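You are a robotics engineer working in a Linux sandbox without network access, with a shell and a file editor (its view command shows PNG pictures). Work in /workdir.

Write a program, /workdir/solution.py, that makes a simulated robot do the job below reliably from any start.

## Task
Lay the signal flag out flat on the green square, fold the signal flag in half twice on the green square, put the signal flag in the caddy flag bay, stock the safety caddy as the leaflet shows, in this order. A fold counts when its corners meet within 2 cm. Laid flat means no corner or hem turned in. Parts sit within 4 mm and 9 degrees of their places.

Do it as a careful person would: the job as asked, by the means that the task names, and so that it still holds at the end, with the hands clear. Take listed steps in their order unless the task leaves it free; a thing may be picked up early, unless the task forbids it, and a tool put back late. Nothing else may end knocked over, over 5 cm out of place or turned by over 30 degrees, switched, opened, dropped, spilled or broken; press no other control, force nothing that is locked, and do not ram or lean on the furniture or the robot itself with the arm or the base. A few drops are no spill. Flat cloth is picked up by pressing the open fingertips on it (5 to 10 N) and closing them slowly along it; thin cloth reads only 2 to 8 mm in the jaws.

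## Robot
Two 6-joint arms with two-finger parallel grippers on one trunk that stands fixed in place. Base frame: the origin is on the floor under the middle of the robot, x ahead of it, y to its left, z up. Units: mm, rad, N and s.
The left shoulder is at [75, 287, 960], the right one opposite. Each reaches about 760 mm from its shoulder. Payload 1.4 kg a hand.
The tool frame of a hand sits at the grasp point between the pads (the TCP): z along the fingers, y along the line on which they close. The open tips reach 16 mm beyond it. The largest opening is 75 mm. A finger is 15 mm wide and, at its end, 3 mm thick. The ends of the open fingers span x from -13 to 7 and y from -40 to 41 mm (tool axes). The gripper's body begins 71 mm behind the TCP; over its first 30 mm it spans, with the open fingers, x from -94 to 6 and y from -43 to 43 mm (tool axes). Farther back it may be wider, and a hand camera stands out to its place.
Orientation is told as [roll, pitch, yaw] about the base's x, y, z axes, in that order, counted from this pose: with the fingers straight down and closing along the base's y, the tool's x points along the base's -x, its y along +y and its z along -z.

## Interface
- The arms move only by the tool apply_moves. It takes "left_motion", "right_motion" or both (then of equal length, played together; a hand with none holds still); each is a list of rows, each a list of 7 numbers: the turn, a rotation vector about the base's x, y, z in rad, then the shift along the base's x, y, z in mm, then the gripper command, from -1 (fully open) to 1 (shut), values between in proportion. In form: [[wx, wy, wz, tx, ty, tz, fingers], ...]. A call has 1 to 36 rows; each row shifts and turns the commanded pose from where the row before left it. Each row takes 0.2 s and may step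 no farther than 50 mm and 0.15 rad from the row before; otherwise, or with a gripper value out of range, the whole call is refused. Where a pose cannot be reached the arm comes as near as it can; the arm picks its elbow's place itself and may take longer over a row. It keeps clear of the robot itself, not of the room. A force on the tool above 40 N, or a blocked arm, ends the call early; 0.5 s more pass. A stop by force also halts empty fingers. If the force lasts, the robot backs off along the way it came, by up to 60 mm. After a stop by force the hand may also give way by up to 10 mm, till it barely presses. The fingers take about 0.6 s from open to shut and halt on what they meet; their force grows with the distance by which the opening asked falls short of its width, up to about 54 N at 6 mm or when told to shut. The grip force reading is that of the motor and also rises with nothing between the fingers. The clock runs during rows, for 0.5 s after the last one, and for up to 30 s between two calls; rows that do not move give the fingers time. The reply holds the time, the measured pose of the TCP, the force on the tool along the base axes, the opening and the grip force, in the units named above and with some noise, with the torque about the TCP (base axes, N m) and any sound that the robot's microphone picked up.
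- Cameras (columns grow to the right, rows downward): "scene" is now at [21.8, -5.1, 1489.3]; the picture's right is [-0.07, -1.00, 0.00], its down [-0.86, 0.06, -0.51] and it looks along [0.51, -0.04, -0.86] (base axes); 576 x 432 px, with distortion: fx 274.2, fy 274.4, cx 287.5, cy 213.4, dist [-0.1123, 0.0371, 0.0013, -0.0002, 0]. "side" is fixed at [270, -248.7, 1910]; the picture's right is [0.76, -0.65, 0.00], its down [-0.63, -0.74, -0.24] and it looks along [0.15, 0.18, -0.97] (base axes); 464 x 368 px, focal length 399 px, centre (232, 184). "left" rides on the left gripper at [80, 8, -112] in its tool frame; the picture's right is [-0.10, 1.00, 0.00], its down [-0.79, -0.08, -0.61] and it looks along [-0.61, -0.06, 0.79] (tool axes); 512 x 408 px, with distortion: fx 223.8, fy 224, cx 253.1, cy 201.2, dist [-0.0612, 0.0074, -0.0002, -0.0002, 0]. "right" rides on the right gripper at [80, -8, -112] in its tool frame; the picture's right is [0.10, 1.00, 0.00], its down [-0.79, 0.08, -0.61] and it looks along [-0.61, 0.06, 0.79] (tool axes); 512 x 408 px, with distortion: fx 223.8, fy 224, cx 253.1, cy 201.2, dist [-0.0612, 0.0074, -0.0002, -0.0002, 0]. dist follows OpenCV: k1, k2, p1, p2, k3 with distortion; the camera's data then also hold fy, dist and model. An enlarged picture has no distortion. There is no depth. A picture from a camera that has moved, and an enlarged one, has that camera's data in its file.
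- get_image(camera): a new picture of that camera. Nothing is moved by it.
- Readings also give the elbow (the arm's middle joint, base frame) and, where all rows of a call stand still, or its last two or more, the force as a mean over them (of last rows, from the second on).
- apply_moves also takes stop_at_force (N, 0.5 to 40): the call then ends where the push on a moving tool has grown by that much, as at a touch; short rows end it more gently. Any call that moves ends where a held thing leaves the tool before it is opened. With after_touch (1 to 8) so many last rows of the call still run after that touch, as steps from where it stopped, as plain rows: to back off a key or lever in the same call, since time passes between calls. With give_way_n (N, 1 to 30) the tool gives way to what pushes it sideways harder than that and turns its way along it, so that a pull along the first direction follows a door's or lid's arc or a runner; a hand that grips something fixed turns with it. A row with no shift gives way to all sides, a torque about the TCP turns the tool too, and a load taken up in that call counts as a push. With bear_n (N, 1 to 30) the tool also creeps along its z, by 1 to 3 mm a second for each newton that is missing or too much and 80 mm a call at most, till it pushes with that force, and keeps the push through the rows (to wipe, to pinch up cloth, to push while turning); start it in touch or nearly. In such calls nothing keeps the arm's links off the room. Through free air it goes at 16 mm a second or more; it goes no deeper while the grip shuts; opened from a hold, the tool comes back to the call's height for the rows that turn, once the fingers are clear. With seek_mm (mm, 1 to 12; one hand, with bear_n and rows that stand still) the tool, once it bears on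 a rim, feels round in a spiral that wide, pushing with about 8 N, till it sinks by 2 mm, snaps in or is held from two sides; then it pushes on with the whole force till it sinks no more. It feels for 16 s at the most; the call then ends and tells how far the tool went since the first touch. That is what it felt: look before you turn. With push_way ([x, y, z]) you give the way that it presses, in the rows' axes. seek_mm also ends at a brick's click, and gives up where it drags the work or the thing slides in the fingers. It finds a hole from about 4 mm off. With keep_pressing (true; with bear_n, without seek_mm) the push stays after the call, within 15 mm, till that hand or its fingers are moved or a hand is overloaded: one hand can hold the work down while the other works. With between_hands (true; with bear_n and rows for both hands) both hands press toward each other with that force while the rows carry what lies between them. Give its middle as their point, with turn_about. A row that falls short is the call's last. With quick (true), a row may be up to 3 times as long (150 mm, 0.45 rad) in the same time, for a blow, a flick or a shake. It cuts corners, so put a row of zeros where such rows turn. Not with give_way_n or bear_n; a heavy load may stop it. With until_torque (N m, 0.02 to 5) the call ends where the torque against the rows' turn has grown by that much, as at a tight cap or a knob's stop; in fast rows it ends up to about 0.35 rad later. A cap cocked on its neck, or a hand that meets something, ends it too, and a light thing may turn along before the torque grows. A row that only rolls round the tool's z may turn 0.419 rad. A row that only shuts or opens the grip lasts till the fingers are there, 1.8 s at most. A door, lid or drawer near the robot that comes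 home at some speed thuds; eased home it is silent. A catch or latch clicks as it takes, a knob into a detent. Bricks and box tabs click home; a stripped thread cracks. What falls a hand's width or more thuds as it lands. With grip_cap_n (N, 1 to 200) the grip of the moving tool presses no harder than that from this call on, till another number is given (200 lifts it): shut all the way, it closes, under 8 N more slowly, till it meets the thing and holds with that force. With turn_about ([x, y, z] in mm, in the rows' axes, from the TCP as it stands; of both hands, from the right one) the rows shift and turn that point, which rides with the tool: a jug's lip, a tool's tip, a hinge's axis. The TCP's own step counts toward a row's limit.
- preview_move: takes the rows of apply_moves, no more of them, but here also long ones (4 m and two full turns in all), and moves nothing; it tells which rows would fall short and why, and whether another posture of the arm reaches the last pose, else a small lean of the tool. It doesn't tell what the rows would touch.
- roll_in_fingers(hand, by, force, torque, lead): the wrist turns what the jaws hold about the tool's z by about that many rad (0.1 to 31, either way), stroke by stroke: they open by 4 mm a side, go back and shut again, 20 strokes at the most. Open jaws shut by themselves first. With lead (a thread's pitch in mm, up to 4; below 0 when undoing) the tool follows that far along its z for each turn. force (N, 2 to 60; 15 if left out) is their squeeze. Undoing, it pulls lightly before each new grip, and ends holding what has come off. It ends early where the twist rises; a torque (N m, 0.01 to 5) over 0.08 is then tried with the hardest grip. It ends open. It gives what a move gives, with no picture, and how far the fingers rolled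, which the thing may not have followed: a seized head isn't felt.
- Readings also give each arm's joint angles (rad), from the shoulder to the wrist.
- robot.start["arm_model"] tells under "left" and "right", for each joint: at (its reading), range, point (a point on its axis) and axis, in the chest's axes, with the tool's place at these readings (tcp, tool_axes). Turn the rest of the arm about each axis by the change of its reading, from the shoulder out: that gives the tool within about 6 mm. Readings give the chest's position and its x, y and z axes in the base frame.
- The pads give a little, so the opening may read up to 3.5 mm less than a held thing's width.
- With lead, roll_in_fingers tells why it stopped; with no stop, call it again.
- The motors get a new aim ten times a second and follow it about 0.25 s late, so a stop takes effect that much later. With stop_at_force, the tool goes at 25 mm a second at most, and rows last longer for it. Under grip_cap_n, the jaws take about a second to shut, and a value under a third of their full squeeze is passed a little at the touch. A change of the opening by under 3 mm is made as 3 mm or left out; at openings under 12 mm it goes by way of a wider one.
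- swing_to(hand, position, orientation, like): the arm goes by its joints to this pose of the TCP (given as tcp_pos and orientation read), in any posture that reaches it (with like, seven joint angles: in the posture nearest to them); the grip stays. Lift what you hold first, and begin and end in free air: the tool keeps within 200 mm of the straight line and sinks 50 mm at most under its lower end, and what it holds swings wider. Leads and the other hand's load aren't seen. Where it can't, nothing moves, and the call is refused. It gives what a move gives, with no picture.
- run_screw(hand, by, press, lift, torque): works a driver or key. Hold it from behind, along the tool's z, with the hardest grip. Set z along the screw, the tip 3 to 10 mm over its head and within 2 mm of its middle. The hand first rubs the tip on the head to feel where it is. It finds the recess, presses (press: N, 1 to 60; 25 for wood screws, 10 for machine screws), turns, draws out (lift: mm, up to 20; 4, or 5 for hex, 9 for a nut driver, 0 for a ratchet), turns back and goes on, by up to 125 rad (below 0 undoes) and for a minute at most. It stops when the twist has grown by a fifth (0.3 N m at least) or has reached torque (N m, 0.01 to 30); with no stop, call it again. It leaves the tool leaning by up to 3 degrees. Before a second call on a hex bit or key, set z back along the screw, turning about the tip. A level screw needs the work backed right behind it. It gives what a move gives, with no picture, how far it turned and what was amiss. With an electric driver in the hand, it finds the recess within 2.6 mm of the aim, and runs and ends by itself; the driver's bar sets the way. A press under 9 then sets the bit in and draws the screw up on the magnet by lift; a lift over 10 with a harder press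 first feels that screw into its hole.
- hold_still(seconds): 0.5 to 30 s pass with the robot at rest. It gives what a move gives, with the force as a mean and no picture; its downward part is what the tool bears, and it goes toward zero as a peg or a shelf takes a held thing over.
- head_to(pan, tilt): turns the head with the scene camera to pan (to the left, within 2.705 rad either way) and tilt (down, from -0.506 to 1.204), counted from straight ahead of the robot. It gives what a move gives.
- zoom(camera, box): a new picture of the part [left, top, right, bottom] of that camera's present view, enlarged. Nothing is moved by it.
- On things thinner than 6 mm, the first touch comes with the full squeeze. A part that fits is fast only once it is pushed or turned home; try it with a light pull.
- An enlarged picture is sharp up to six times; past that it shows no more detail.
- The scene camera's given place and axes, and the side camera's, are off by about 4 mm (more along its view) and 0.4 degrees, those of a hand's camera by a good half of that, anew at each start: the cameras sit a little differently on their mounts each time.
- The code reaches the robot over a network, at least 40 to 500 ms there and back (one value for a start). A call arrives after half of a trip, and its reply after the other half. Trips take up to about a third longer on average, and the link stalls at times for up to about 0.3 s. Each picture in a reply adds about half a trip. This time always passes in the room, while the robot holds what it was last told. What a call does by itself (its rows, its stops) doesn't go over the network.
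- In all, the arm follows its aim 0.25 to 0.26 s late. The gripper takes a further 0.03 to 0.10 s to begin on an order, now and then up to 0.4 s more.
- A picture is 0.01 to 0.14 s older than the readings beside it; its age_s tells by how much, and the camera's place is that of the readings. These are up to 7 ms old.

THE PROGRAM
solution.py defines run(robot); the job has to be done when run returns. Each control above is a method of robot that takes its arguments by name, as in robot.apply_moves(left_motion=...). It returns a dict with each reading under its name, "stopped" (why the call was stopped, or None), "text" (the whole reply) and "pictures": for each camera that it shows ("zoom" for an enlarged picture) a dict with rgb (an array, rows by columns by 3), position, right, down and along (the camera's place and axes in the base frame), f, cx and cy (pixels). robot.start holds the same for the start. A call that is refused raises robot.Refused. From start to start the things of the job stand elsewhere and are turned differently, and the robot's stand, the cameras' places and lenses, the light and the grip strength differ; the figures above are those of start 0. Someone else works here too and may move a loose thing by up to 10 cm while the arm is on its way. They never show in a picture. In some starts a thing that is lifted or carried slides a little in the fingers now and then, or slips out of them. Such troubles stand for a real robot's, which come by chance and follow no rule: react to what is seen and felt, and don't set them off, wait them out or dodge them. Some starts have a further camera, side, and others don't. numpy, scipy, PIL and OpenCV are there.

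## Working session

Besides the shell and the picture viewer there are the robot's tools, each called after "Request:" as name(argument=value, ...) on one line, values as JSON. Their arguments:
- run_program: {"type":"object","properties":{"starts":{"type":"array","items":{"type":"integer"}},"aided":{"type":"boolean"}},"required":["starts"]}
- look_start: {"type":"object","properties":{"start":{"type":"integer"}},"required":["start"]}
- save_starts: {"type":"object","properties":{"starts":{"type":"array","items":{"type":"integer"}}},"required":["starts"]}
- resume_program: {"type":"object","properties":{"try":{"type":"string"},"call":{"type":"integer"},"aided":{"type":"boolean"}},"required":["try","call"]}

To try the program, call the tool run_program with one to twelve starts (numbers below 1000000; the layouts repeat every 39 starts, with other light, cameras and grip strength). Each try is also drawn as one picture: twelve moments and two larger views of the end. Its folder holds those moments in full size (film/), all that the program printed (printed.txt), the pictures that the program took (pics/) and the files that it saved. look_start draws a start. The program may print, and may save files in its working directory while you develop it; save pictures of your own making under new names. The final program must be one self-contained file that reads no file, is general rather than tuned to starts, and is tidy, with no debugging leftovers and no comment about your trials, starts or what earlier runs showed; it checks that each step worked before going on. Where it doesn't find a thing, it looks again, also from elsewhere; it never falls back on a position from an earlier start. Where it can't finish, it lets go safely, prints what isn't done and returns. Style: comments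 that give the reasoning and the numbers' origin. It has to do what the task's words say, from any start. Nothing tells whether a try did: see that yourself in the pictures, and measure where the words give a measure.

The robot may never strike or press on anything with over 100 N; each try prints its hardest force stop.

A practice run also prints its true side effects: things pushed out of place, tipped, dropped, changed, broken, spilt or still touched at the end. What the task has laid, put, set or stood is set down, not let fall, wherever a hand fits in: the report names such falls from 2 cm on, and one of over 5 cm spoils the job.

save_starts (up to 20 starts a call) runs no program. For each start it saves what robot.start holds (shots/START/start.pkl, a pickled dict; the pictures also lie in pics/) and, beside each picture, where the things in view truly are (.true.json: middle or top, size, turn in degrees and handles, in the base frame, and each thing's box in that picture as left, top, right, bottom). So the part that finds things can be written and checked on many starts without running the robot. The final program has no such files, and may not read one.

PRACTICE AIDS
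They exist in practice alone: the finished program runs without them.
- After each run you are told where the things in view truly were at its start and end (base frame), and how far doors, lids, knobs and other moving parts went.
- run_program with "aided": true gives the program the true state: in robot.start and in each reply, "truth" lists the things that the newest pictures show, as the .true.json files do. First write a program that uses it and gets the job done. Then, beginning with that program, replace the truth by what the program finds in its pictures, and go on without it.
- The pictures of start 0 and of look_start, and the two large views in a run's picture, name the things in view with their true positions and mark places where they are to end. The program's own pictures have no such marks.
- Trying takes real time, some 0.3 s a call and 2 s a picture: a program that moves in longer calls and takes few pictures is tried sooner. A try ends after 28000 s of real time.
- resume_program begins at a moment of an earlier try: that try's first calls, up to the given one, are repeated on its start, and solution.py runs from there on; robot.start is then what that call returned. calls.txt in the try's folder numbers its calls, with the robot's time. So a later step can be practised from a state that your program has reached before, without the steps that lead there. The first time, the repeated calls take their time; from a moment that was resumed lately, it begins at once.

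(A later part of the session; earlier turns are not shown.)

```bash
cd /workdir; for s in 17 20; do echo == $s; grep -n -A70 DROPPED runs/133_start$s/log.txt | grep -v -E "refine|held|slide" | cut -c1-200 | head -44; tail -12 runs/133_start$s/log.txt | cut -c1-200; done
```

```text
== 17
45: 210 #74 DROPPED signal horn 0.8
46- 210 #74 carry at 115
47- 218 #78 STOPPED stopped in row 3 (right hand): the force on the tool changed by as much as was asked; the commanded pose now lies on the row's line, as far along as the tool got
48- 219 #79 STOPPED stopped in row 4 (right hand): the force on the tool changed by as much as was asked; the commanded pose now lies on the row's line, as far along as the tool got
49- 219 #79 sink 29.91 [-2.   0.5  0.4]
50- 221 #81 AGAIN signal horn
51- 223 #81 plan signal horn 11.79 41 65 18 7.0 6.2 None
52- 227 #84 confirm signal horn 0.67
54- 227 #84 confirmed [ 7.17 -7.38  0.  ] err [ 1.  -4.1 -0. ] tilt 0 yaw 23/146
55- 229 #84 plan signal horn 11.78 41 65 18 7.0 6.2 None
56- 237 #90 at grip [ 0.37 -0.94 -0.95] [ 0.15  0.67 -0.62]
57- 239 #91 gripped 45.4 [-1.    0.69  1.08] [ 0.79 -1.23 -0.36]
58- 239 #91 carry at 145
62- 251 #95 hole 183 215 [-2.11 -3.07  0.    2.76] foot [-6.13  4.69 23.92] [1.55 0.37] true [-5.2  5. ] z 24 tilt 1
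63- 258 #99 STOPPED stopped in row 3 (right hand): the force on the tool changed by as much as was asked; the commanded pose now lies on the row's line, as far along as the tool got
64- 264 #105 feed [-7.1 -2.3  1.4  2.6] [-5.4 -3.   2.7  0.1] [-4.5 -1.4  1.9  0.7] [-2.1 -0.5 -0.7 -0.5] [-0.9 -0.6 -1.7  0.9] [-1.5 -1.3 -4.5  0.4] [-0.8 -0.3 -7.4  0.7]
65- 269 #108 STOPPED stopped in row 2 (right hand): the force on the tool changed by as much as was asked; the commanded pose now lies on the row's line, as far along as the tool got
66- 269 #108 sink 35.84 [-6.  -1.1  1.5]
67- 269 #108 depth -5.84 attempt 0
71- 275 #112 hole 172 211 [-2.65  2.63  0.    3.29] foot [-3.79 -3.91 24.66] [ 4.4  -0.93] true [-8.2  0. ] z 31 tilt 1
72- 283 #116 feed [-2.5  1.3 -6.9  1.5]
73- 289 #119 STOPPED stopped in row 6 (right hand): the force on the tool changed by as much as was asked; the commanded pose now lies on the row's line, as far along as the tool got
74- 289 #119 sink 24.5 [-1.6 -0.1  5.6]
75- 289 #119 depth 5.5 attempt 1
79- 296 #123 hole 189 211 [-2.61 -0.91 -0.    3.72] foot [-2.24  3.62 29.66] [-0.18 -0.28] true [-8.2  5. ] z 35 tilt 4
80- 308 #127 feed [-1.9 -0.1 -8.5  1.5]
81- 314 #130 sink 1.06 [-0.8 -1.9  3.9]
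82- 314 #130 depth 28.94 attempt 2
83- 320 #133 sits signal horn 0.75 0.41 true [-0.2  0. ] z -30 tilt 0
84- 320 #133 SEATED signal horn
85- 320 #133 MARK signal horn
86- 322 #133 plan shear pin tube 12.82 34 47 18 7.0 7.0 None
87- 327 #136 confirm shear pin tube 0.88
89- 327 #136 confirmed [ 0.56 -7.05  0.  ] err [ 1.5 -5.1 -0. ] tilt 0 yaw 167/-171
90- 328 #136 plan shear pin tube 12.82 34 47 18 7.0 7.0 None
91- 335 #142 at grip [-0.5  -0.23 -0.49] [ 0.36  1.11 -0.15]
92- 337 #143 gripped 21.6 [-0.69  0.22  0.78] [ 0.48 -0.02 -0.8 ]
93- 337 #143 carry at 125
97- 349 #147 hole 78 97 [-2.38  5.38  0.   -0.37] foot [-2.06 -4.11 29.32] [-1.81 -0.43] true [-4.2 -4.9] z 30 tilt 0
98- 358 #151 STOPPED stopped in row 5 (right hand): the force on the tool changed by as much as was asked; the commanded pose now lies on the row's line, as far along as the tool got
99- 363 #155 feed [-4.7 -0.8 -0.5 -0.5] [-2.1  0.4 -0.9  0.3] [-0.3 -0.  -2.6 -0.5] [ 1.7 -0.6 -4.4 -0.6] [ 2.2 -0.9 -6.9 -0.8]
100- 370 #158 sink 5.19 [-0.2 -0.1  1. ]
101- 372 #159 sink -0.88 [-0.2 -0.2  0.6]
102- 372 #159 depth 30.88 attempt 0
 730 #306 carry at 55
 739 #310 held 221113321100000000000011113597544555422211111
 739 #310 slide 19.0 0
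 739 #310 refine 72 169 [ 0.08  3.14 -0.  ] [ 3.94  0.2  -2.64] [0.19 0.04 0.14]
 739 #310 hole 23 29 [1.94 2.9  0.01 1.66] foot [-9.35 -4.19  4.68] [4.63 0.91] true [0.8 0.1] z 30 tilt 1
 747 #314 feed [-3.5 -2.5 -7.6  1.1]
 752 #317 sink 3.84 [0.5 1.2 1.3]
 754 #318 sink 2.65 [-0.9  0.1  2.4]
 754 #318 depth 27.35 attempt 0
 759 #321 sits patch tub 0.44 0.3 true [-16.2 -11.9] z -18 tilt 68
 759 #321 SEATED patch tub
 759 #321 MARK patch tub
== 20
 356 #164 STOPPED out of reach
 358 #165 STOPPED out of reach
 369 #173 feed [-2.2  2.2 18.1  0.9] [-11.4  -6.6   7.1  -0.1] [-7.4 -2.8 10.7  0.5] [-4.   0.3  9.1  1.8] [-3.   0.9  7.4  1.3] [-9.  -4.5 -1.4 -0.3] [-6.9 -5.  -2.   0.6] [-1.1 -1.  -0.3  1.6] [4.2 
 374 #176 STOPPED stopped in row 6 (right hand): the force on the tool changed by as much as was asked; the commanded pose now lies on the row's line, as far along as the tool got
 374 #176 sink 18.16 [4.1 2.7 2.3]
 377 #177 STOPPED stopped in row 4 (right hand): the force on the tool changed by as much as was asked; the commanded pose now lies on the row's line, as far along as the tool got
 377 #177 sink 19.06 [-4.6 -2.7 -1.2]
 377 #177 depth 10.94 attempt 6
 384 #180 carry at 145
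 395 #183 STOPPED out of reach
 395 #183 FAILED the signal horn could not be put in
 395 #183 truth {'name': 'signal horn', 'centre': [313.0, -253.0, 849.0], 'size': [47.0, 46.0, 128.0], 'yaw': 92.0, 'tilt': 3, 'foot_top_z': [783.0, 914.0]}
```

```bash
cd /workdir; echo == 20; grep -v -E "sink|refine|slide|sight" runs/133_start20/log.txt | sed -n 12,80p | cut -c1-220; echo == 15; grep -v -E "sink|refine|held|slide|feed|sight" runs/133_start15/log.txt | sed -n 12,110p | cut -c1-200
```

```text
== 20
 129 #35 plan flashlight 12.79 41 78 18 7.0 7.0 None
 143 #38 confirm flashlight 0.6
 143 #38 confirmed [3.91 0.04 0.  ] err [ 4.7 -1.4 -0. ] tilt 0 yaw -107/130
 147 #38 plan flashlight 12.79 41 78 18 7.0 7.0 None
 153 #44 at grip [-0.49  0.19 -1.08] [ 0.07  0.28 -0.22]
 154 #45 gripped 39.3 [-1.03 -0.04  0.86] [ 0.76  0.22 -1.78]
 154 #45 carry at 65
 162 #49 held 111122112349983211111000001001113443211122367
 163 #49 hole 142 149 [-1.39 -0.44 -0.    0.45] foot [-2.06  1.76 31.88] [-3.02 -1.79] true [-6.2  0. ] z 33 tilt 0
 171 #55 feed [-0.2 -0.6 -1.   1.9] [-0.4 -0.4 -4.9  0.2] [ 3.1 -0.3 -7.1  0.7]
 176 #59 depth 30.2 attempt 0
 180 #62 sits flashlight 0.7 0.37 true [-1.2  0. ] z -30 tilt 0
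 180 #62 SEATED flashlight
 181 #62 MARK flashlight
 186 #62 plan signal horn 8.32 48 65 18 6.7 4.2 None
 191 #65 confirm signal horn 0.55
 191 #65 confirmed [8.18 4.51 0.  ] err [ 6.6  2.7 -0. ] tilt 0 yaw 91/121
 193 #65 plan signal horn 8.41 48 65 18 6.8 4.2 None
 200 #71 at grip [-0.37  0.23 -0.3 ] [-0.05  0.49  0.43]
 201 #72 gripped 45.0 [-1.   -0.04  0.58] [ 0.59 -0.08  0.13]
 201 #72 carry at 145
 211 #76 held 112248984221100000000000101332211111122488732
 211 #76 hole 98 111 [-2.86  2.44  0.   -0.68] foot [ 1.98 -4.29 31.31] [-0.14  0.95] true [-9.2 -2. ] z 39 tilt 1
 217 #80 STOPPED stopped in row 8 (right hand): the force on the tool changed by as much as was asked; the commanded pose now lies on the row's line, as far along as the tool got
 217 #80 feed [-5.  -0.9 -7.  -1.7]
 222 #83 STOPPED stopped in row 5 (right hand): the force on the tool changed by as much as was asked; the commanded pose now lies on the row's line, as far along as the tool got
 222 #83 depth 8.72 attempt 0
 227 #87 held 111112468853211100111111111123322111222368842
 227 #87 hole 128 143 [ 3.22 -2.23 -0.    0.97] foot [ 2.36  7.6  32.6 ] [-5.37 -1.05] true [-13.2   5. ] z 41 tilt 1
 233 #91 STOPPED stopped in row 4 (right hand): the force on the tool changed by as much as was asked; the commanded pose now lies on the row's line, as far along as the tool got
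 237 #94 feed [-6.3 -2.4  0.8  0.4] [-6.  -3.  -2.3  0.6] [-2.9 -2.  -4.3  0.2] [-1.  -3.1 -6.  -0.1]
 241 #97 STOPPED stopped in row 5 (right hand): the force on the tool changed by as much as was asked; the commanded pose now lies on the row's line, as far along as the tool got
 242 #98 STOPPED stopped in row 4 (right hand): the force on the tool changed by as much as was asked; the commanded pose now lies on the row's line, as far along as the tool got
 242 #98 depth 9.66 attempt 1
 248 #102 held 111111246785454321000001000001111123311100100
 248 #102 hole 106 114 [-1.67  0.01 -0.   -0.95] foot [ 5.01  1.23 40.69] [-3.12 -0.15] true [-6.2  0. ] z 48 tilt 5
 251 #103 STOPPED out of reach
 252 #104 STOPPED out of reach
 253 #105 STOPPED out of reach
 256 #106 STOPPED out of reach
 257 #107 feed [-2.1  0.5  1.2  0.2] [-5.  -4.5 -5.9 -0.6]
 262 #110 STOPPED stopped in row 4 (right hand): the force on the tool changed by as much as was asked; the commanded pose now lies on the row's line, as far along as the tool got
 262 #110 depth 9.92 attempt 2
 268 #114 held 111112356774322211111111111233321111111111111
 269 #114 hole 106 114 [ 1.68 -0.45 -0.   -0.81] foot [ 0.35  2.34 40.39] [-0.95 -0.37] true [-7.2  1. ] z 48 tilt 8
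 270 #115 STOPPED out of reach
 274 #117 STOPPED out of reach
 277 #118 STOPPED out of reach
 278 #119 feed [-6.4 -4.4 -0.1  0.2] [-9.4 -9.  -8.2  0.8]
 283 #122 STOPPED stopped in row 5 (right hand): the force on the tool changed by as much as was asked; the commanded pose now lies on the row's line, as far along as the tool got
 283 #122 depth 10.52 attempt 3
 291 #126 held 111112357763222211123311101111111111222368874
 291 #126 hole 105 114 [ 0.87  1.06 -0.    0.33] foot [-0.65 -0.54 31.75] [-0.47 -0.21] true [-7.2 -2. ] z 39 tilt 9
 293 #127 STOPPED out of reach
 294 #128 STOPPED out of reach
 296 #129 STOPPED out of reach
 299 #130 STOPPED out of reach
 304 #133 feed [-4.2 -4.4  0.2  0.9] [-4.2 -5.7 -0.9  1.2] [-4.3 -6.8 -2.9  2.5] [-2.6 -7.1 -6.8  1.3]
 310 #136 STOPPED stopped in row 6 (right hand): the force on the tool changed by as much as was asked; the commanded pose now lies on the row's line, as far along as the tool got
 311 #137 STOPPED stopped in row 3 (right hand): the force on the tool changed by as much as was asked; the commanded pose now lies on the row's line, as far along as the tool got
 311 #137 depth 9.69 attempt 4
 321 #141 held 111111246775322221100001001233211000011111111
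 321 #141 hole 100 108 [-1.75  1.49  0.   -1.04] foot [ 3.08 -0.07 38.06] [-0.58 -0.32] true [-3.2 -2. ] z 46 tilt 9
 324 #142 STOPPED out of reach
 327 #144 STOPPED out of reach
 329 #145 STOPPED out of reach
 339 #154 feed [-10.   -8.7  13.9   0.2] [-6.3 -5.7 14.5  0.1] [-6.9 -4.6 10.9  1.2] [-4.5 -1.9 11.8  0.3] [-6.8 -4.4  8.3 -0.2] [-8.3 -5.3  5.7  0.6] [-8.1 -4.2  3.3 -0.2] [-8.9 -4.6  0.4  0.3] [-4.1 -1.5  0.7  0.1] [-7
 344 #157 STOPPED stopped in row 6 (right hand): the force on the tool changed by as much as was asked; the commanded pose now lies on the row's line, as far along as the tool got
 344 #157 depth 9.82 attempt 5
== 15
 185 #35 survey medium bung 0.64
 204 #40 survey medium bung 0.66
 250 #40 survey medium bung 0.69 [ 780.45 -128.89  756.73] err [586.  338.7 -23. ] tilt 0 yaw -75/87
 252 #40 plan flashlight 13.56 20 78 18 7.0 7.0 None
 267 #43 confirm flashlight 0.72
 267 #43 confirmed [-1.58 -0.33  0.  ] err [ 0.4 -2.  -0. ] tilt 0 yaw -146/34
 269 #43 plan flashlight 13.6 20 78 18 7.0 7.0 None
 276 #49 at grip [-1.08 -0.11 -0.79] [-0.07  0.18 -0.7 ]
 277 #50 gripped 39.4 [-1.34  1.24  0.71] [ 0.81 -0.72 -1.45]
 278 #50 carry at 115
 289 #54 hole 183 186 [ 1.24  0.2  -0.   -1.2 ] foot [-2.15 -0.66 35.47] [ 1.82 -0.49] true [-1.2 -1. ] z 34 tilt 1
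 303 #62 depth 29.03 attempt 0
 307 #65 sits flashlight 0.69 0.33 true [-0.2 -1. ] z -30 tilt 0
 307 #65 SEATED flashlight
 307 #65 MARK flashlight
 309 #65 plan signal horn 12.57 0 68 18 7.0 6.3 None
 315 #68 confirm signal horn 0.81
 315 #68 confirmed [2.78 0.26 0.  ] err [ 1.2 -0.1 -0. ] tilt 0 yaw 179/143
 318 #68 plan signal horn 12.54 0 68 18 7.0 6.3 None
 327 #74 at grip [-0.4   0.17 -0.41] [-0.19  0.16 -0.28]
 329 #75 gripped 45.1 [ 0.54 -0.58  3.06] [-0.9  -0.03 -0.91]
 329 #75 carry at 145
 341 #79 hole 88 88 [-0.74 -3.62 -0.01 -0.17] foot [ 0.66  3.1  24.44] [ 0.49 -1.91] true [-0.2  0. ] z 36 tilt 1
 352 #86 STOPPED stopped in row 4 (right hand): the force on the tool changed by as much as was asked; the commanded pose now lies on the row's line, as far along as the tool got
 352 #86 depth 11.79 attempt 0
 360 #90 hole 81 82 [-0.94  1.74 -0.    0.18] foot [ 3.8  -1.04 28.69] [-0.37 -1.13] true [ 1.8 -4. ] z 47 tilt 3
 374 #98 STOPPED stopped in row 6 (right hand): the force on the tool changed by as much as was asked; the commanded pose now lies on the row's line, as far along as the tool got
 375 #99 STOPPED stopped in row 5 (right hand): the force on the tool changed by as much as was asked; the commanded pose now lies on the row's line, as far along as the tool got
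 375 #99 depth 19.59 attempt 1
 381 #103 hole 75 75 [ 0.15  0.12 -0.    1.07] foot [ 1.24  0.44 19.31] [-0.6  -1.11] true [-1.2 -2. ] z 48 tilt 4
 387 #107 STOPPED stopped in row 6 (right hand): the force on the tool changed by as much as was asked; the commanded pose now lies on the row's line, as far along as the tool got
 395 #114 depth 27.12 attempt 2
 398 #117 sits signal horn 0.44 0.48 true [-8.2 -4. ] z -2 tilt 4
 398 #117 AGAIN signal horn
 421 #122 caddy 371 [ 0.89  1.31 -0.01]
 465 #127 survey signal horn 0.43
 465 #127 survey shear pin tube 0.92 [ 433.56 -430.    740.  ] err [-0.5  1.2  0. ] tilt 0 yaw -50/0
 465 #127 survey spare plug tube 0.94 [ 269.69 -393.6   740.  ] err [0.6 0.3 0. ] tilt 0 yaw -9/0
 465 #127 survey large bung 0.81 [ 521.56 -440.27  740.  ] err [-1.4  1.1  0.5] tilt 0 yaw -12/0
 465 #127 survey medium bung 0.64
 465 #127 survey small bung 0.86 [ 261.43 -501.6   740.  ] err [-0.4  2.3  0. ] tilt 0 yaw -32/0
 465 #127 survey patch tub 0.93 [ 441.03 -682.    740.  ] err [-0.5 -0.8  0. ] tilt 0 yaw -3/0
 624 #127 survey signal horn 0.66
 624 #127 survey medium bung 0.66
 662 #132 survey signal horn 0.66
 662 #132 survey medium bung 0.66
 816 #132 survey signal horn 0.74 [ 681.78 -173.37  763.2 ] err [ 180.5 -383.7   -0.8] tilt 90 yaw -91/-2
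 816 #132 survey medium bung 0.7 [ 782.29 -127.57  756.73] err [587.8 340.  -23. ] tilt 0 yaw -75/87
 817 #132 plan signal horn -4.14 138 60 11 -10.6 6.4 (array([ 195.18, -633.37,  763.2 ]), array([ 1.  , -0.04, -0.  ]))
 835 #135 confirm signal horn 0.32
 835 #135 AGAIN signal horn
 843 #140 caddy 370 [0.18 0.07 0.  ]
 861 #145 survey signal horn 0.42
 861 #145 survey shear pin tube 0.92 [ 433.75 -429.93  740.  ] err [-0.3  1.3  0. ] tilt 0 yaw -50/0
 861 #145 survey spare plug tube 0.93 [ 269.88 -393.54  740.  ] err [0.8 0.4 0. ] tilt 0 yaw -9/0
 861 #145 survey large bung 0.8 [ 521.75 -440.19  740.  ] err [-1.2  1.2  0.5] tilt 0 yaw -12/0
 861 #145 survey medium bung 0.62
 861 #145 survey small bung 0.86 [ 261.62 -503.54  740.  ] err [-0.3  0.4  0. ] tilt 0 yaw -32/0
 861 #145 survey patch tub 0.93 [ 441.23 -681.93  740.  ] err [-0.3 -0.7  0. ] tilt 0 yaw -3/0
 924 #145 survey signal horn 0.67 [ 276.25 -901.67  763.2 ] err [ -350.  -1128.4    -0.8] tilt 90 yaw -91/-162
 924 #145 survey medium bung 0.66
 946 #150 survey medium bung 0.66
1053 #150 survey signal horn 0.75 [ 701.94 -178.06  763.2 ] err [ 200.2 -377.2   -0.8] tilt 90 yaw -91/7
1053 #150 survey medium bung 0.71 [ 781.96 -128.98  756.73] err [587.5 338.6 -23. ] tilt 0 yaw -75/87
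1053 #150 FAILED the hand finds no room to take the signal horn
1053 #150 truth {'name': 'signal horn', 'centre': [564.0, 209.0, 764.0], 'size': [47.0, 46.0, 128.0], 'yaw': -91.0, 'tilt': 90, 'foot_top_z': [736.0, 791.0]}
1055 #150 plan shear pin tube 13.65 10 47 18 7.0 7.0 None
1074 #153 confirm shear pin tube 0.77
1074 #153 confirmed [ 1.34 -2.64  0.  ] err [ 0.9 -1.2 -0. ] tilt 0 yaw -50/146
1076 #153 plan shear pin tube 13.62 10 47 18 7.0 7.0 None
1082 #159 at grip [-0.4   0.15 -0.29] [ 1.95 -0.31  0.63]
1083 #160 gripped 21.4 [-0.86  0.48  1.  ] [-0.81 -0.37 -1.29]
1083 #160 carry at 55
1090 #164 hole 67 80 [ 0.48 -0.92 -0.   -0.45] foot [-2.89  0.48 33.87] [-1.34 -0.5 ] true [-3.2  0.1] z 34 tilt 0
1103 #172 depth 29.99 attempt 0
1106 #175 sits shear pin tube 0.71 0.42 true [-1.2  1.1] z -30 tilt 0
1106 #175 SEATED shear pin tube
1106 #175 MARK shear pin tube
1108 #175 plan spare plug tube 13.36 10 50 18 7.0 6.4 None
1112 #178 confirm spare plug tube 0.81
1112 #178 confirmed [ 1.99 -0.78  0.  ] err [ 2.4 -0.3 -0. ] tilt 0 yaw -9/161
1114 #178 plan spare plug tube 13.36 10 50 18 7.0 6.4 None
1120 #184 at grip [ 0.14 -0.23 -0.72] [ 2.06 -0.33  0.53]
1121 #185 gripped 25.9 [-0.65  0.32  1.03] [ 0.53 -0.83 -1.32]
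1121 #185 carry at 65
1128 #189 hole 65 75 [1.57 0.17 0.   0.18] foot [-3.32  2.84 31.93] [-1.61  1.1 ] true [-5.2  3.1] z 34 tilt 1
1134 #193 STOPPED stopped in row 8 (right hand): the force on the tool changed by as much as was asked; the commanded pose now lies on the row's line, as far along as the tool got
1141 #199 depth 29.49 attempt 0
1144 #202 sits spare plug tube 0.86 0.62 true [-1.2  0.1] z -30 tilt 0
1144 #202 SEATED spare plug tube
1144 #202 MARK spare plug tube
1147 #202 plan large bung 13.0 20 56 18 7.0 6.8 None
1150 #205 confirm large bung 0.72
1150 #205 confirmed [ 3.09 -0.4   0.  ] err [1.8 0.9 0.5] tilt 0 yaw -12/145
1152 #205 plan large bung 13.01 20 56 18 7.0 6.8 None
1157 #211 at grip [-0.33  0.13 -0.18] [ 1.18  0.37 -0.18]
1159 #212 gripped 32.3 [-2.45  0.71  0.5 ] [ 0.63  0.84 -1.78]
1159 #212 carry at 145
1166 #216 hole 70 73 [-0.32 -0.17  0.   -0.7 ] foot [-5.16 -0.8  34.5 ] [ 1.25 -0.14] true [-3.2 -1. ] z 33 tilt 1
```

```bash
cd /workdir; ls runs/133_start17/ | tr '\n' ' '; echo; sed -n '/MARK small bung/,$p' runs/133_start17/log.txt | cut -c1-200; awk '$1>=306 && $1<=321' runs/133_start17/trace.txt | cut -c1-260; cat dev/e132.py
```

```text
calls.txt film film.png log.txt pics printed.txt s035_parts.pkl s035_parts.png s038_p_flashlight.pkl s038_p_flashlight.png s049_p_flashlight.pkl s049_p_flashlight.png s061_p_flashlight.pkl s061_p_flashlight.png s064_p_signal_horn.pkl s064_p_signal_horn.png s084_p_signal_horn.pkl s084_p_signal_horn.png s095_p_signal_horn.pkl s095_p_signal_horn.png s112_p_signal_horn.pkl s112_p_signal_horn.png s123_p_signal_horn.pkl s123_p_signal_horn.png s133_p_signal_horn.pkl s133_p_signal_horn.png s136_p_shear_pin_tube.pkl s136_p_shear_pin_tube.png s147_p_shear_pin_tube.pkl s147_p_shear_pin_tube.png s162_p_shear_pin_tube.pkl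 s162_p_shear_pin_tube.png s165_p_spare_plug_tube.pkl s165_p_spare_plug_tube.png s176_p_spare_plug_tube.pkl s176_p_spare_plug_tube.png s192_p_spare_plug_tube.pkl s192_p_spare_plug_tube.png s195_p_large_bung.pkl s195_p_large_bung.png s206_p_large_bung.pkl s206_p_large_bung.png s222_p_large_bung.pkl s222_p_large_bung.png s225_p_medium_bung.pkl s225_p_medium_bung.png s236_p_medium_bung.pkl s236_p_medium_bung.png s250_p_medium_bung.pkl s250_p_medium_bung.png s253_p_small_bung.pkl s253_p_small_bung.png s264_p_small_bung.pkl s264_p_small_bung.png s279_p_small_bung.pkl s279_p_small_bung.png s282_p_patch_tub.pkl s282_p_patch_tub.png s296_parts.pkl s296_parts.png s299_p_patch_tub.pkl s299_p_patch_tub.png s310_p_patch_tub.pkl s310_p_patch_tub.png s321_p_patch_tub.pkl s321_p_patch_tub.png solution.py state_133.pkl state_162.pkl state_192.pkl state_222.pkl state_25.pkl state_250.pkl state_279.pkl state_321.pkl state_61.pkl trace.txt x038_p_flashlight.pkl x049_p_flashlight.pkl x061_p_flashlight.pkl x064_p_signal_horn.pkl x084_p_signal_horn.pkl x095_p_signal_horn.pkl x112_p_signal_horn.pkl x123_p_signal_horn.pkl x133_p_signal_horn.pkl x136_p_shear_pin_tube.pkl x147_p_shear_pin_tube.pkl x162_p_shear_pin_tube.pkl x165_p_spare_plug_tube.pkl x176_p_spare_plug_tube.pkl x192_p_spare_plug_tube.pkl x195_p_large_bung.pkl x206_p_large_bung.pkl x222_p_large_bung.pkl x225_p_medium_bung.pkl x236_p_medium_bung.pkl x250_p_medium_bung.pkl x253_p_small_bung.pkl x264_p_small_bung.pkl x279_p_small_bung.pkl x282_p_patch_tub.pkl x299_p_patch_tub.pkl x310_p_patch_tub.pkl x321_p_patch_tub.pkl 
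 600 #279 MARK small bung
 603 #279 plan patch tub 10.28 48 51 18 6.1 6.8 None
 608 #282 confirm patch tub 0.89
 608 #282 refine 132 170 [-0.08 -0.31  0.  ] [-2.09  0.7   1.3 ] [0.17 0.06 0.11]
 608 #282 confirmed [ 4.3  -2.91  0.  ] err [ 4.2 -1.  -0. ] tilt 0 yaw -34/165
 610 #282 plan patch tub 9.7 48 51 18 5.5 6.8 None
 614 #285 STOPPED stopped in row 1 (right hand): the force on the tool passed its limit at 40 N (the readings are from after the stop); the commanded pose is now the measured one
 616 #286 AGAIN patch tub
 626 #291 caddy 195 [ 1.77  2.57 -0.07]
 633 #296 survey patch tub 0.93 [ 701.37 -556.56  740.  ] err [-0.1  1.6  0. ] tilt 0 yaw -34/0
 690 #296 survey patch tub 0.93 [ 701.37 -556.56  740.  ] err [-0.1  1.6  0. ] tilt 0 yaw -34/0
 692 #296 plan patch tub 10.29 48 51 18 6.1 6.8 None
 717 #299 confirm patch tub 0.92
 718 #299 refine 146 170 [-0.07 -0.35  0.  ] [-0.    0.55  0.25] [0.17 0.06 0.11]
 718 #299 confirmed [ 2.05 -4.11  0.  ] err [ 1.7 -2.5 -0. ] tilt 0 yaw -34/168
 719 #299 plan patch tub 10.06 48 51 18 5.9 6.8 None
 728 #305 at grip [ 5.43 -2.54 10.01] [-0.34 -0.79  0.61]
 730 #306 gripped 36.8 [-1.82  0.82 -0.13] [ 2.98 -1.85  6.41]
 730 #306 carry at 55
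 739 #310 held 221113321100000000000011113597544555422211111
 739 #310 slide 19.0 0
 739 #310 refine 72 169 [ 0.08  3.14 -0.  ] [ 3.94  0.2  -2.64] [0.19 0.04 0.14]
 739 #310 hole 23 29 [1.94 2.9  0.01 1.66] foot [-9.35 -4.19  4.68] [4.63 0.91] true [0.8 0.1] z 30 tilt 1
 747 #314 feed [-3.5 -2.5 -7.6  1.1]
 752 #317 sink 3.84 [0.5 1.2 1.3]
 754 #318 sink 2.65 [-0.9  0.1  2.4]
 754 #318 depth 27.35 attempt 0
 759 #321 sits patch tub 0.44 0.3 true [-16.2 -11.9] z -18 tilt 68
 759 #321 SEATED patch tub
 759 #321 MARK patch tub
306 602.4 right 6 {} [698.1, -566.9, 822.5] [-0.037, -0.955, -0.351] [-5.5, 2.3, 0.0] [-0.03, -0.01, 0.01] 36.8 56.2 None []
307 604.0 right 4 {} [694.7, -564.1, 868.1] [-0.035, -0.948, -0.351] [5.4, -2.9, -0.6] [0.01, 0.02, 0.03] 36.8 56.2 None []
308 608.0 right 16 {} [551.6, -321.1, 876.1] [-0.075, -0.899, 0.377] [3.4, 0.1, -0.6] [-0.01, 0.05, -0.02] 36.8 56.3 None []
309 609.3 right 3 {} [552.5, -320.8, 876.8] [-0.089, -0.904, 0.395] [2.1, -0.5, -1.0] [0.03, 0.02, -0.01] 36.8 55.6 None []
311 612.0 right 6 {} [567.7, -314.3, 902.4] [-0.103, -0.895, 0.417] [-3.6, -1.4, -0.1] [0.04, -0.06, 0.0] 36.8 55.8 None []
312 614.1 right 7 {} [565.0, -312.3, 885.0] [-0.098, -0.859, 0.412] [-2.7, 0.0, -0.1] [0.05, -0.06, -0.04] 36.8 56.0 None []
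313 615.7 right 4 {} [563.3, -313.7, 876.2] [-0.089, -0.85, 0.405] [-0.2, 0.0, 1.5] [0.05, 0.07, -0.05] 36.8 55.9 None []
314 618.3 right 9 {'stop_at_force': 4} [565.9, -316.7, 862.7] [-0.098, -0.864, 0.409] [0.4, 0.4, 1.0] [-0.02, 0.07, -0.07] 36.8 56.4 None []
315 619.2 right 1 {} [565.4, -316.5, 862.6] [-0.098, -0.864, 0.409] [-1.0, 0.7, -0.8] [-0.02, -0.02, -0.02] 36.8 55.8 None []
316 621.0 right 5 {} [552.2, -320.7, 851.2] [-0.115, -0.96, 0.419] [2.1, -0.6, -1.9] [-0.04, 0.05, -0.01] 36.8 55.9 None []
317 622.8 right 5 {'stop_at_force': 6} [554.8, -319.9, 846.4] [-0.115, -0.972, 0.42] [0.5, 1.2, 1.3] [-0.06, 0.0, 0.03] 36.8 56.1 None []
318 624.1 right 3 {'stop_at_force': 6} [555.6, -319.6, 845.4] [-0.119, -0.983, 0.424] [-0.9, 0.1, 2.4] [-0.02, 0.08, -0.02] 36.8 55.7 None []
319 625.9 right 4 {} [555.7, -319.5, 844.6] [-0.12, -0.983, 0.426] [0.2, 0.3, 1.5] [0.02, 0.06, -0.01] 44.8 0.7 None []
320 627.7 right 5 {} [559.0, -320.5, 925.7] [-0.134, -0.997, 0.436] [0.2, -0.1, -1.1] [-0.04, -0.02, -0.03] 44.8 0.0 None []
def parts(robot,n):
    b=right_only(robot); R=b.right; LOG('start',n); mark(b,'ready')
    s=Stock(b); names=list(SHAPES); V['limit']=480
    V['drops']={names[n%8]:[.2,.5,.8][n%3]}
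    for name in SHAPES:
        try: s.stock(name); mark(s,name)
        except Failed as e:
            LOG('FAILED',e); t=ROBOT.truth.get(name); LOG('truth',t)
            if s.holds: break
            s.seated.append(name); s.loose.pop(name,None)
    b.park(R); b.overview()
def run(robot):
    n=start_number(robot)
    try:
        if n>12: return parts(robot,n)
        b=start_up(robot); LOG('start',n); mark(b,'ready')
        V.update(fly=9,press=1,bias=5,bite=32,depth=0,limit=480)
        cloth_all(b)
    except SystemExit: LOG('LIMIT')
```

```bash
cd /workdir; cat > /tmp/st.py <<'E'
import glob,re,numpy as np
np.set_printoptions(precision=1,suppress=True,linewidth=200)
rows=[]
for d in sorted(glob.glob('runs/13[0123]_start*')):
    name=None; sl=None; rf=None; cur=None
    for l in open(d+'/log.txt'):
        w=l.split()
        if len(w)<3: continue
        if w[2]=='plan':
            m=re.match(r'.*plan ([a-z ]+) (-?[\d.]+) (-?\d+) (\d+)',l); name=m[1]; tilt=int(m[3]); h=int(m[4])
        if w[2]=='held': held=w[3]; sl=None; rf=None
        if w[2]=='slide': sl=float(w[3])
        if w[2]=='refine': rf=[np.array(x.split(),float) for x in re.findall(r'\[([^\]]*)\]',l)]
        if w[2]=='hole' and 'true' in l:
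            a=[np.array(x.split(),float) for x in re.findall(r'\[([^\]]*)\]',l)]; z=int(re.search(r' z (-?\d+)',l)[1]); tl=int(w[-1])
            cur=dict(d=d[5:],n=w[1],name=name,tilt=tilt,sl=sl,rf=rf,foot=a[1],true=np.r_[a[3],z],tl=tl,held=held,cam=a[0][3])
        if w[2]=='depth' and cur: cur['depth']=float(w[3]); cur['att']=int(w[5]); rows.append(cur); cur=None
print(len(rows))
for r in rows:
    e=r['true']-r['foot']
    if abs(e[2])>4.5 or r['depth']<20 or (r['sl'] or 0)>5: print(r['d'],r['n'],r['name'][:10].ljust(10),'tilt',r['tilt'],'att',r['att'],'sl',r['sl'],'rf',r['rf'][1] if r['rf'] else None,'err',e,'tl',r['tl'],'depth',round(r['depth']),r['held'])
for n in sorted(set(r['name'] for r in rows)):
    q=[r for r in rows if r['name']==n and r['att']==0 and r['rf'] and r['sl']<=5]
    e=np.array([r['true'][2]-r['foot'][2] for r in q]); x=np.array([r['rf'][1][2]-r['sl'] for r in q]); s=np.array([r['sl'] for r in q])
    print(n,len(q),'ez %.1f %.1f'%(e.mean(),e.std()),'fitz %.1f %.1f'%(x.mean(),x.std()),'corr %.2f'%np.corrcoef(e,x)[0,1],'corr slide %.2f'%np.corrcoef(e,s)[0,1])
E
python3 /tmp/st.py; awk '$1>=280 && $1<=287 || $1>=299 && $1<=306' runs/133_start17/trace.txt | cut -c1-250
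```

```text
280 529.6 right 8 {} [589.0, -523.6, 922.7] [-0.054, -0.873, -0.323] [1.6, -0.9, 0.6] [0.04, 0.04, -0.03] 55.2 0.0 None []
283 534.5 right 6 {} [699.6, -565.4, 937.0] [-0.049, -0.993, -0.374] [-1.7, -0.5, 0.8] [-0.01, -0.02, 0.01] 55.2 0.0 None []
284 536.3 right 5 {} [700.1, -565.0, 878.2] [-0.035, -0.939, -0.387] [-21.5, 6.7, 19.9] [0.77, 0.38, 0.25] 55.0 0.0 None []
285 537.1 right 5 {'stop_at_force': 9} [682.2, -558.0, 831.7] [-0.033, -0.824, -0.388] [-26.1, 10.8, -5.5] [0.03, 0.05, -0.01] 55.2 0.2 stopped in row 1 (right hand): the force on the tool passed its limit at 40 N (the readings are from after the sto
286 539.6 right 6 {} [681.8, -556.6, 925.5] [-0.033, -0.927, -0.388] [4.9, -1.1, 0.2] [0.04, -0.01, 0.05] 55.2 0.0 None []
287 544.0 right 18 {} [96.5, -647.7, 989.9] [-0.032, -0.353, -1.407] [0.9, -1.7, -0.5] [-0.03, 0.01, 0.01] 55.2 0.0 None []
300 591.3 right 6 {} [696.3, -565.2, 936.9] [-0.038, -1.03, -0.346] [-6.0, 2.2, -0.6] [0.01, -0.06, 0.02] 55.2 0.1 None []
301 593.1 right 5 {} [695.9, -564.6, 863.8] [-0.037, -0.948, -0.349] [-4.4, 1.2, 1.4] [0.01, 0.01, 0.04] 55.2 0.0 None []
302 594.4 right 3 {'stop_at_force': 9} [693.6, -563.9, 853.9] [-0.035, -0.932, -0.351] [-2.3, 0.2, 0.0] [0.0, 0.05, 0.05] 55.2 0.0 None []
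303 595.6 right 2 {'stop_at_force': 9} [699.3, -566.4, 861.0] [-0.036, -0.962, -0.349] [-5.3, 2.3, 1.0] [-0.01, -0.06, 0.03] 55.2 0.1 None []
304 598.4 right 10 {'stop_at_force': 9} [690.8, -563.4, 810.9] [-0.035, -0.93, -0.351] [5.6, -2.0, -0.4] [0.02, 0.05, 0.06] 55.2 0.0 None []
305 599.7 right 3 {'stop_at_force': 9} [700.4, -567.6, 826.2] [-0.036, -0.963, -0.349] [-5.9, 2.4, 0.9] [0.0, -0.04, 0.01] 55.2 0.1 None []
306 602.4 right 6 {} [698.1, -566.9, 822.5] [-0.037, -0.955, -0.351] [-5.5, 2.3, 0.0] [-0.03, -0.01, 0.01] 36.8 56.2 None []Traceback (most recent call last):
  File "/tmp/st.py", line 10, in <module>
    m=re.match(r'.*plan ([a-z ]+) (-?[\d.]+) (-?\d+) (\d+)',l); name=m[1]; tilt=int(m[3]); h=int(m[4])
                                                                     ~^^^
TypeError: 'NoneType' object is not subscriptable
```

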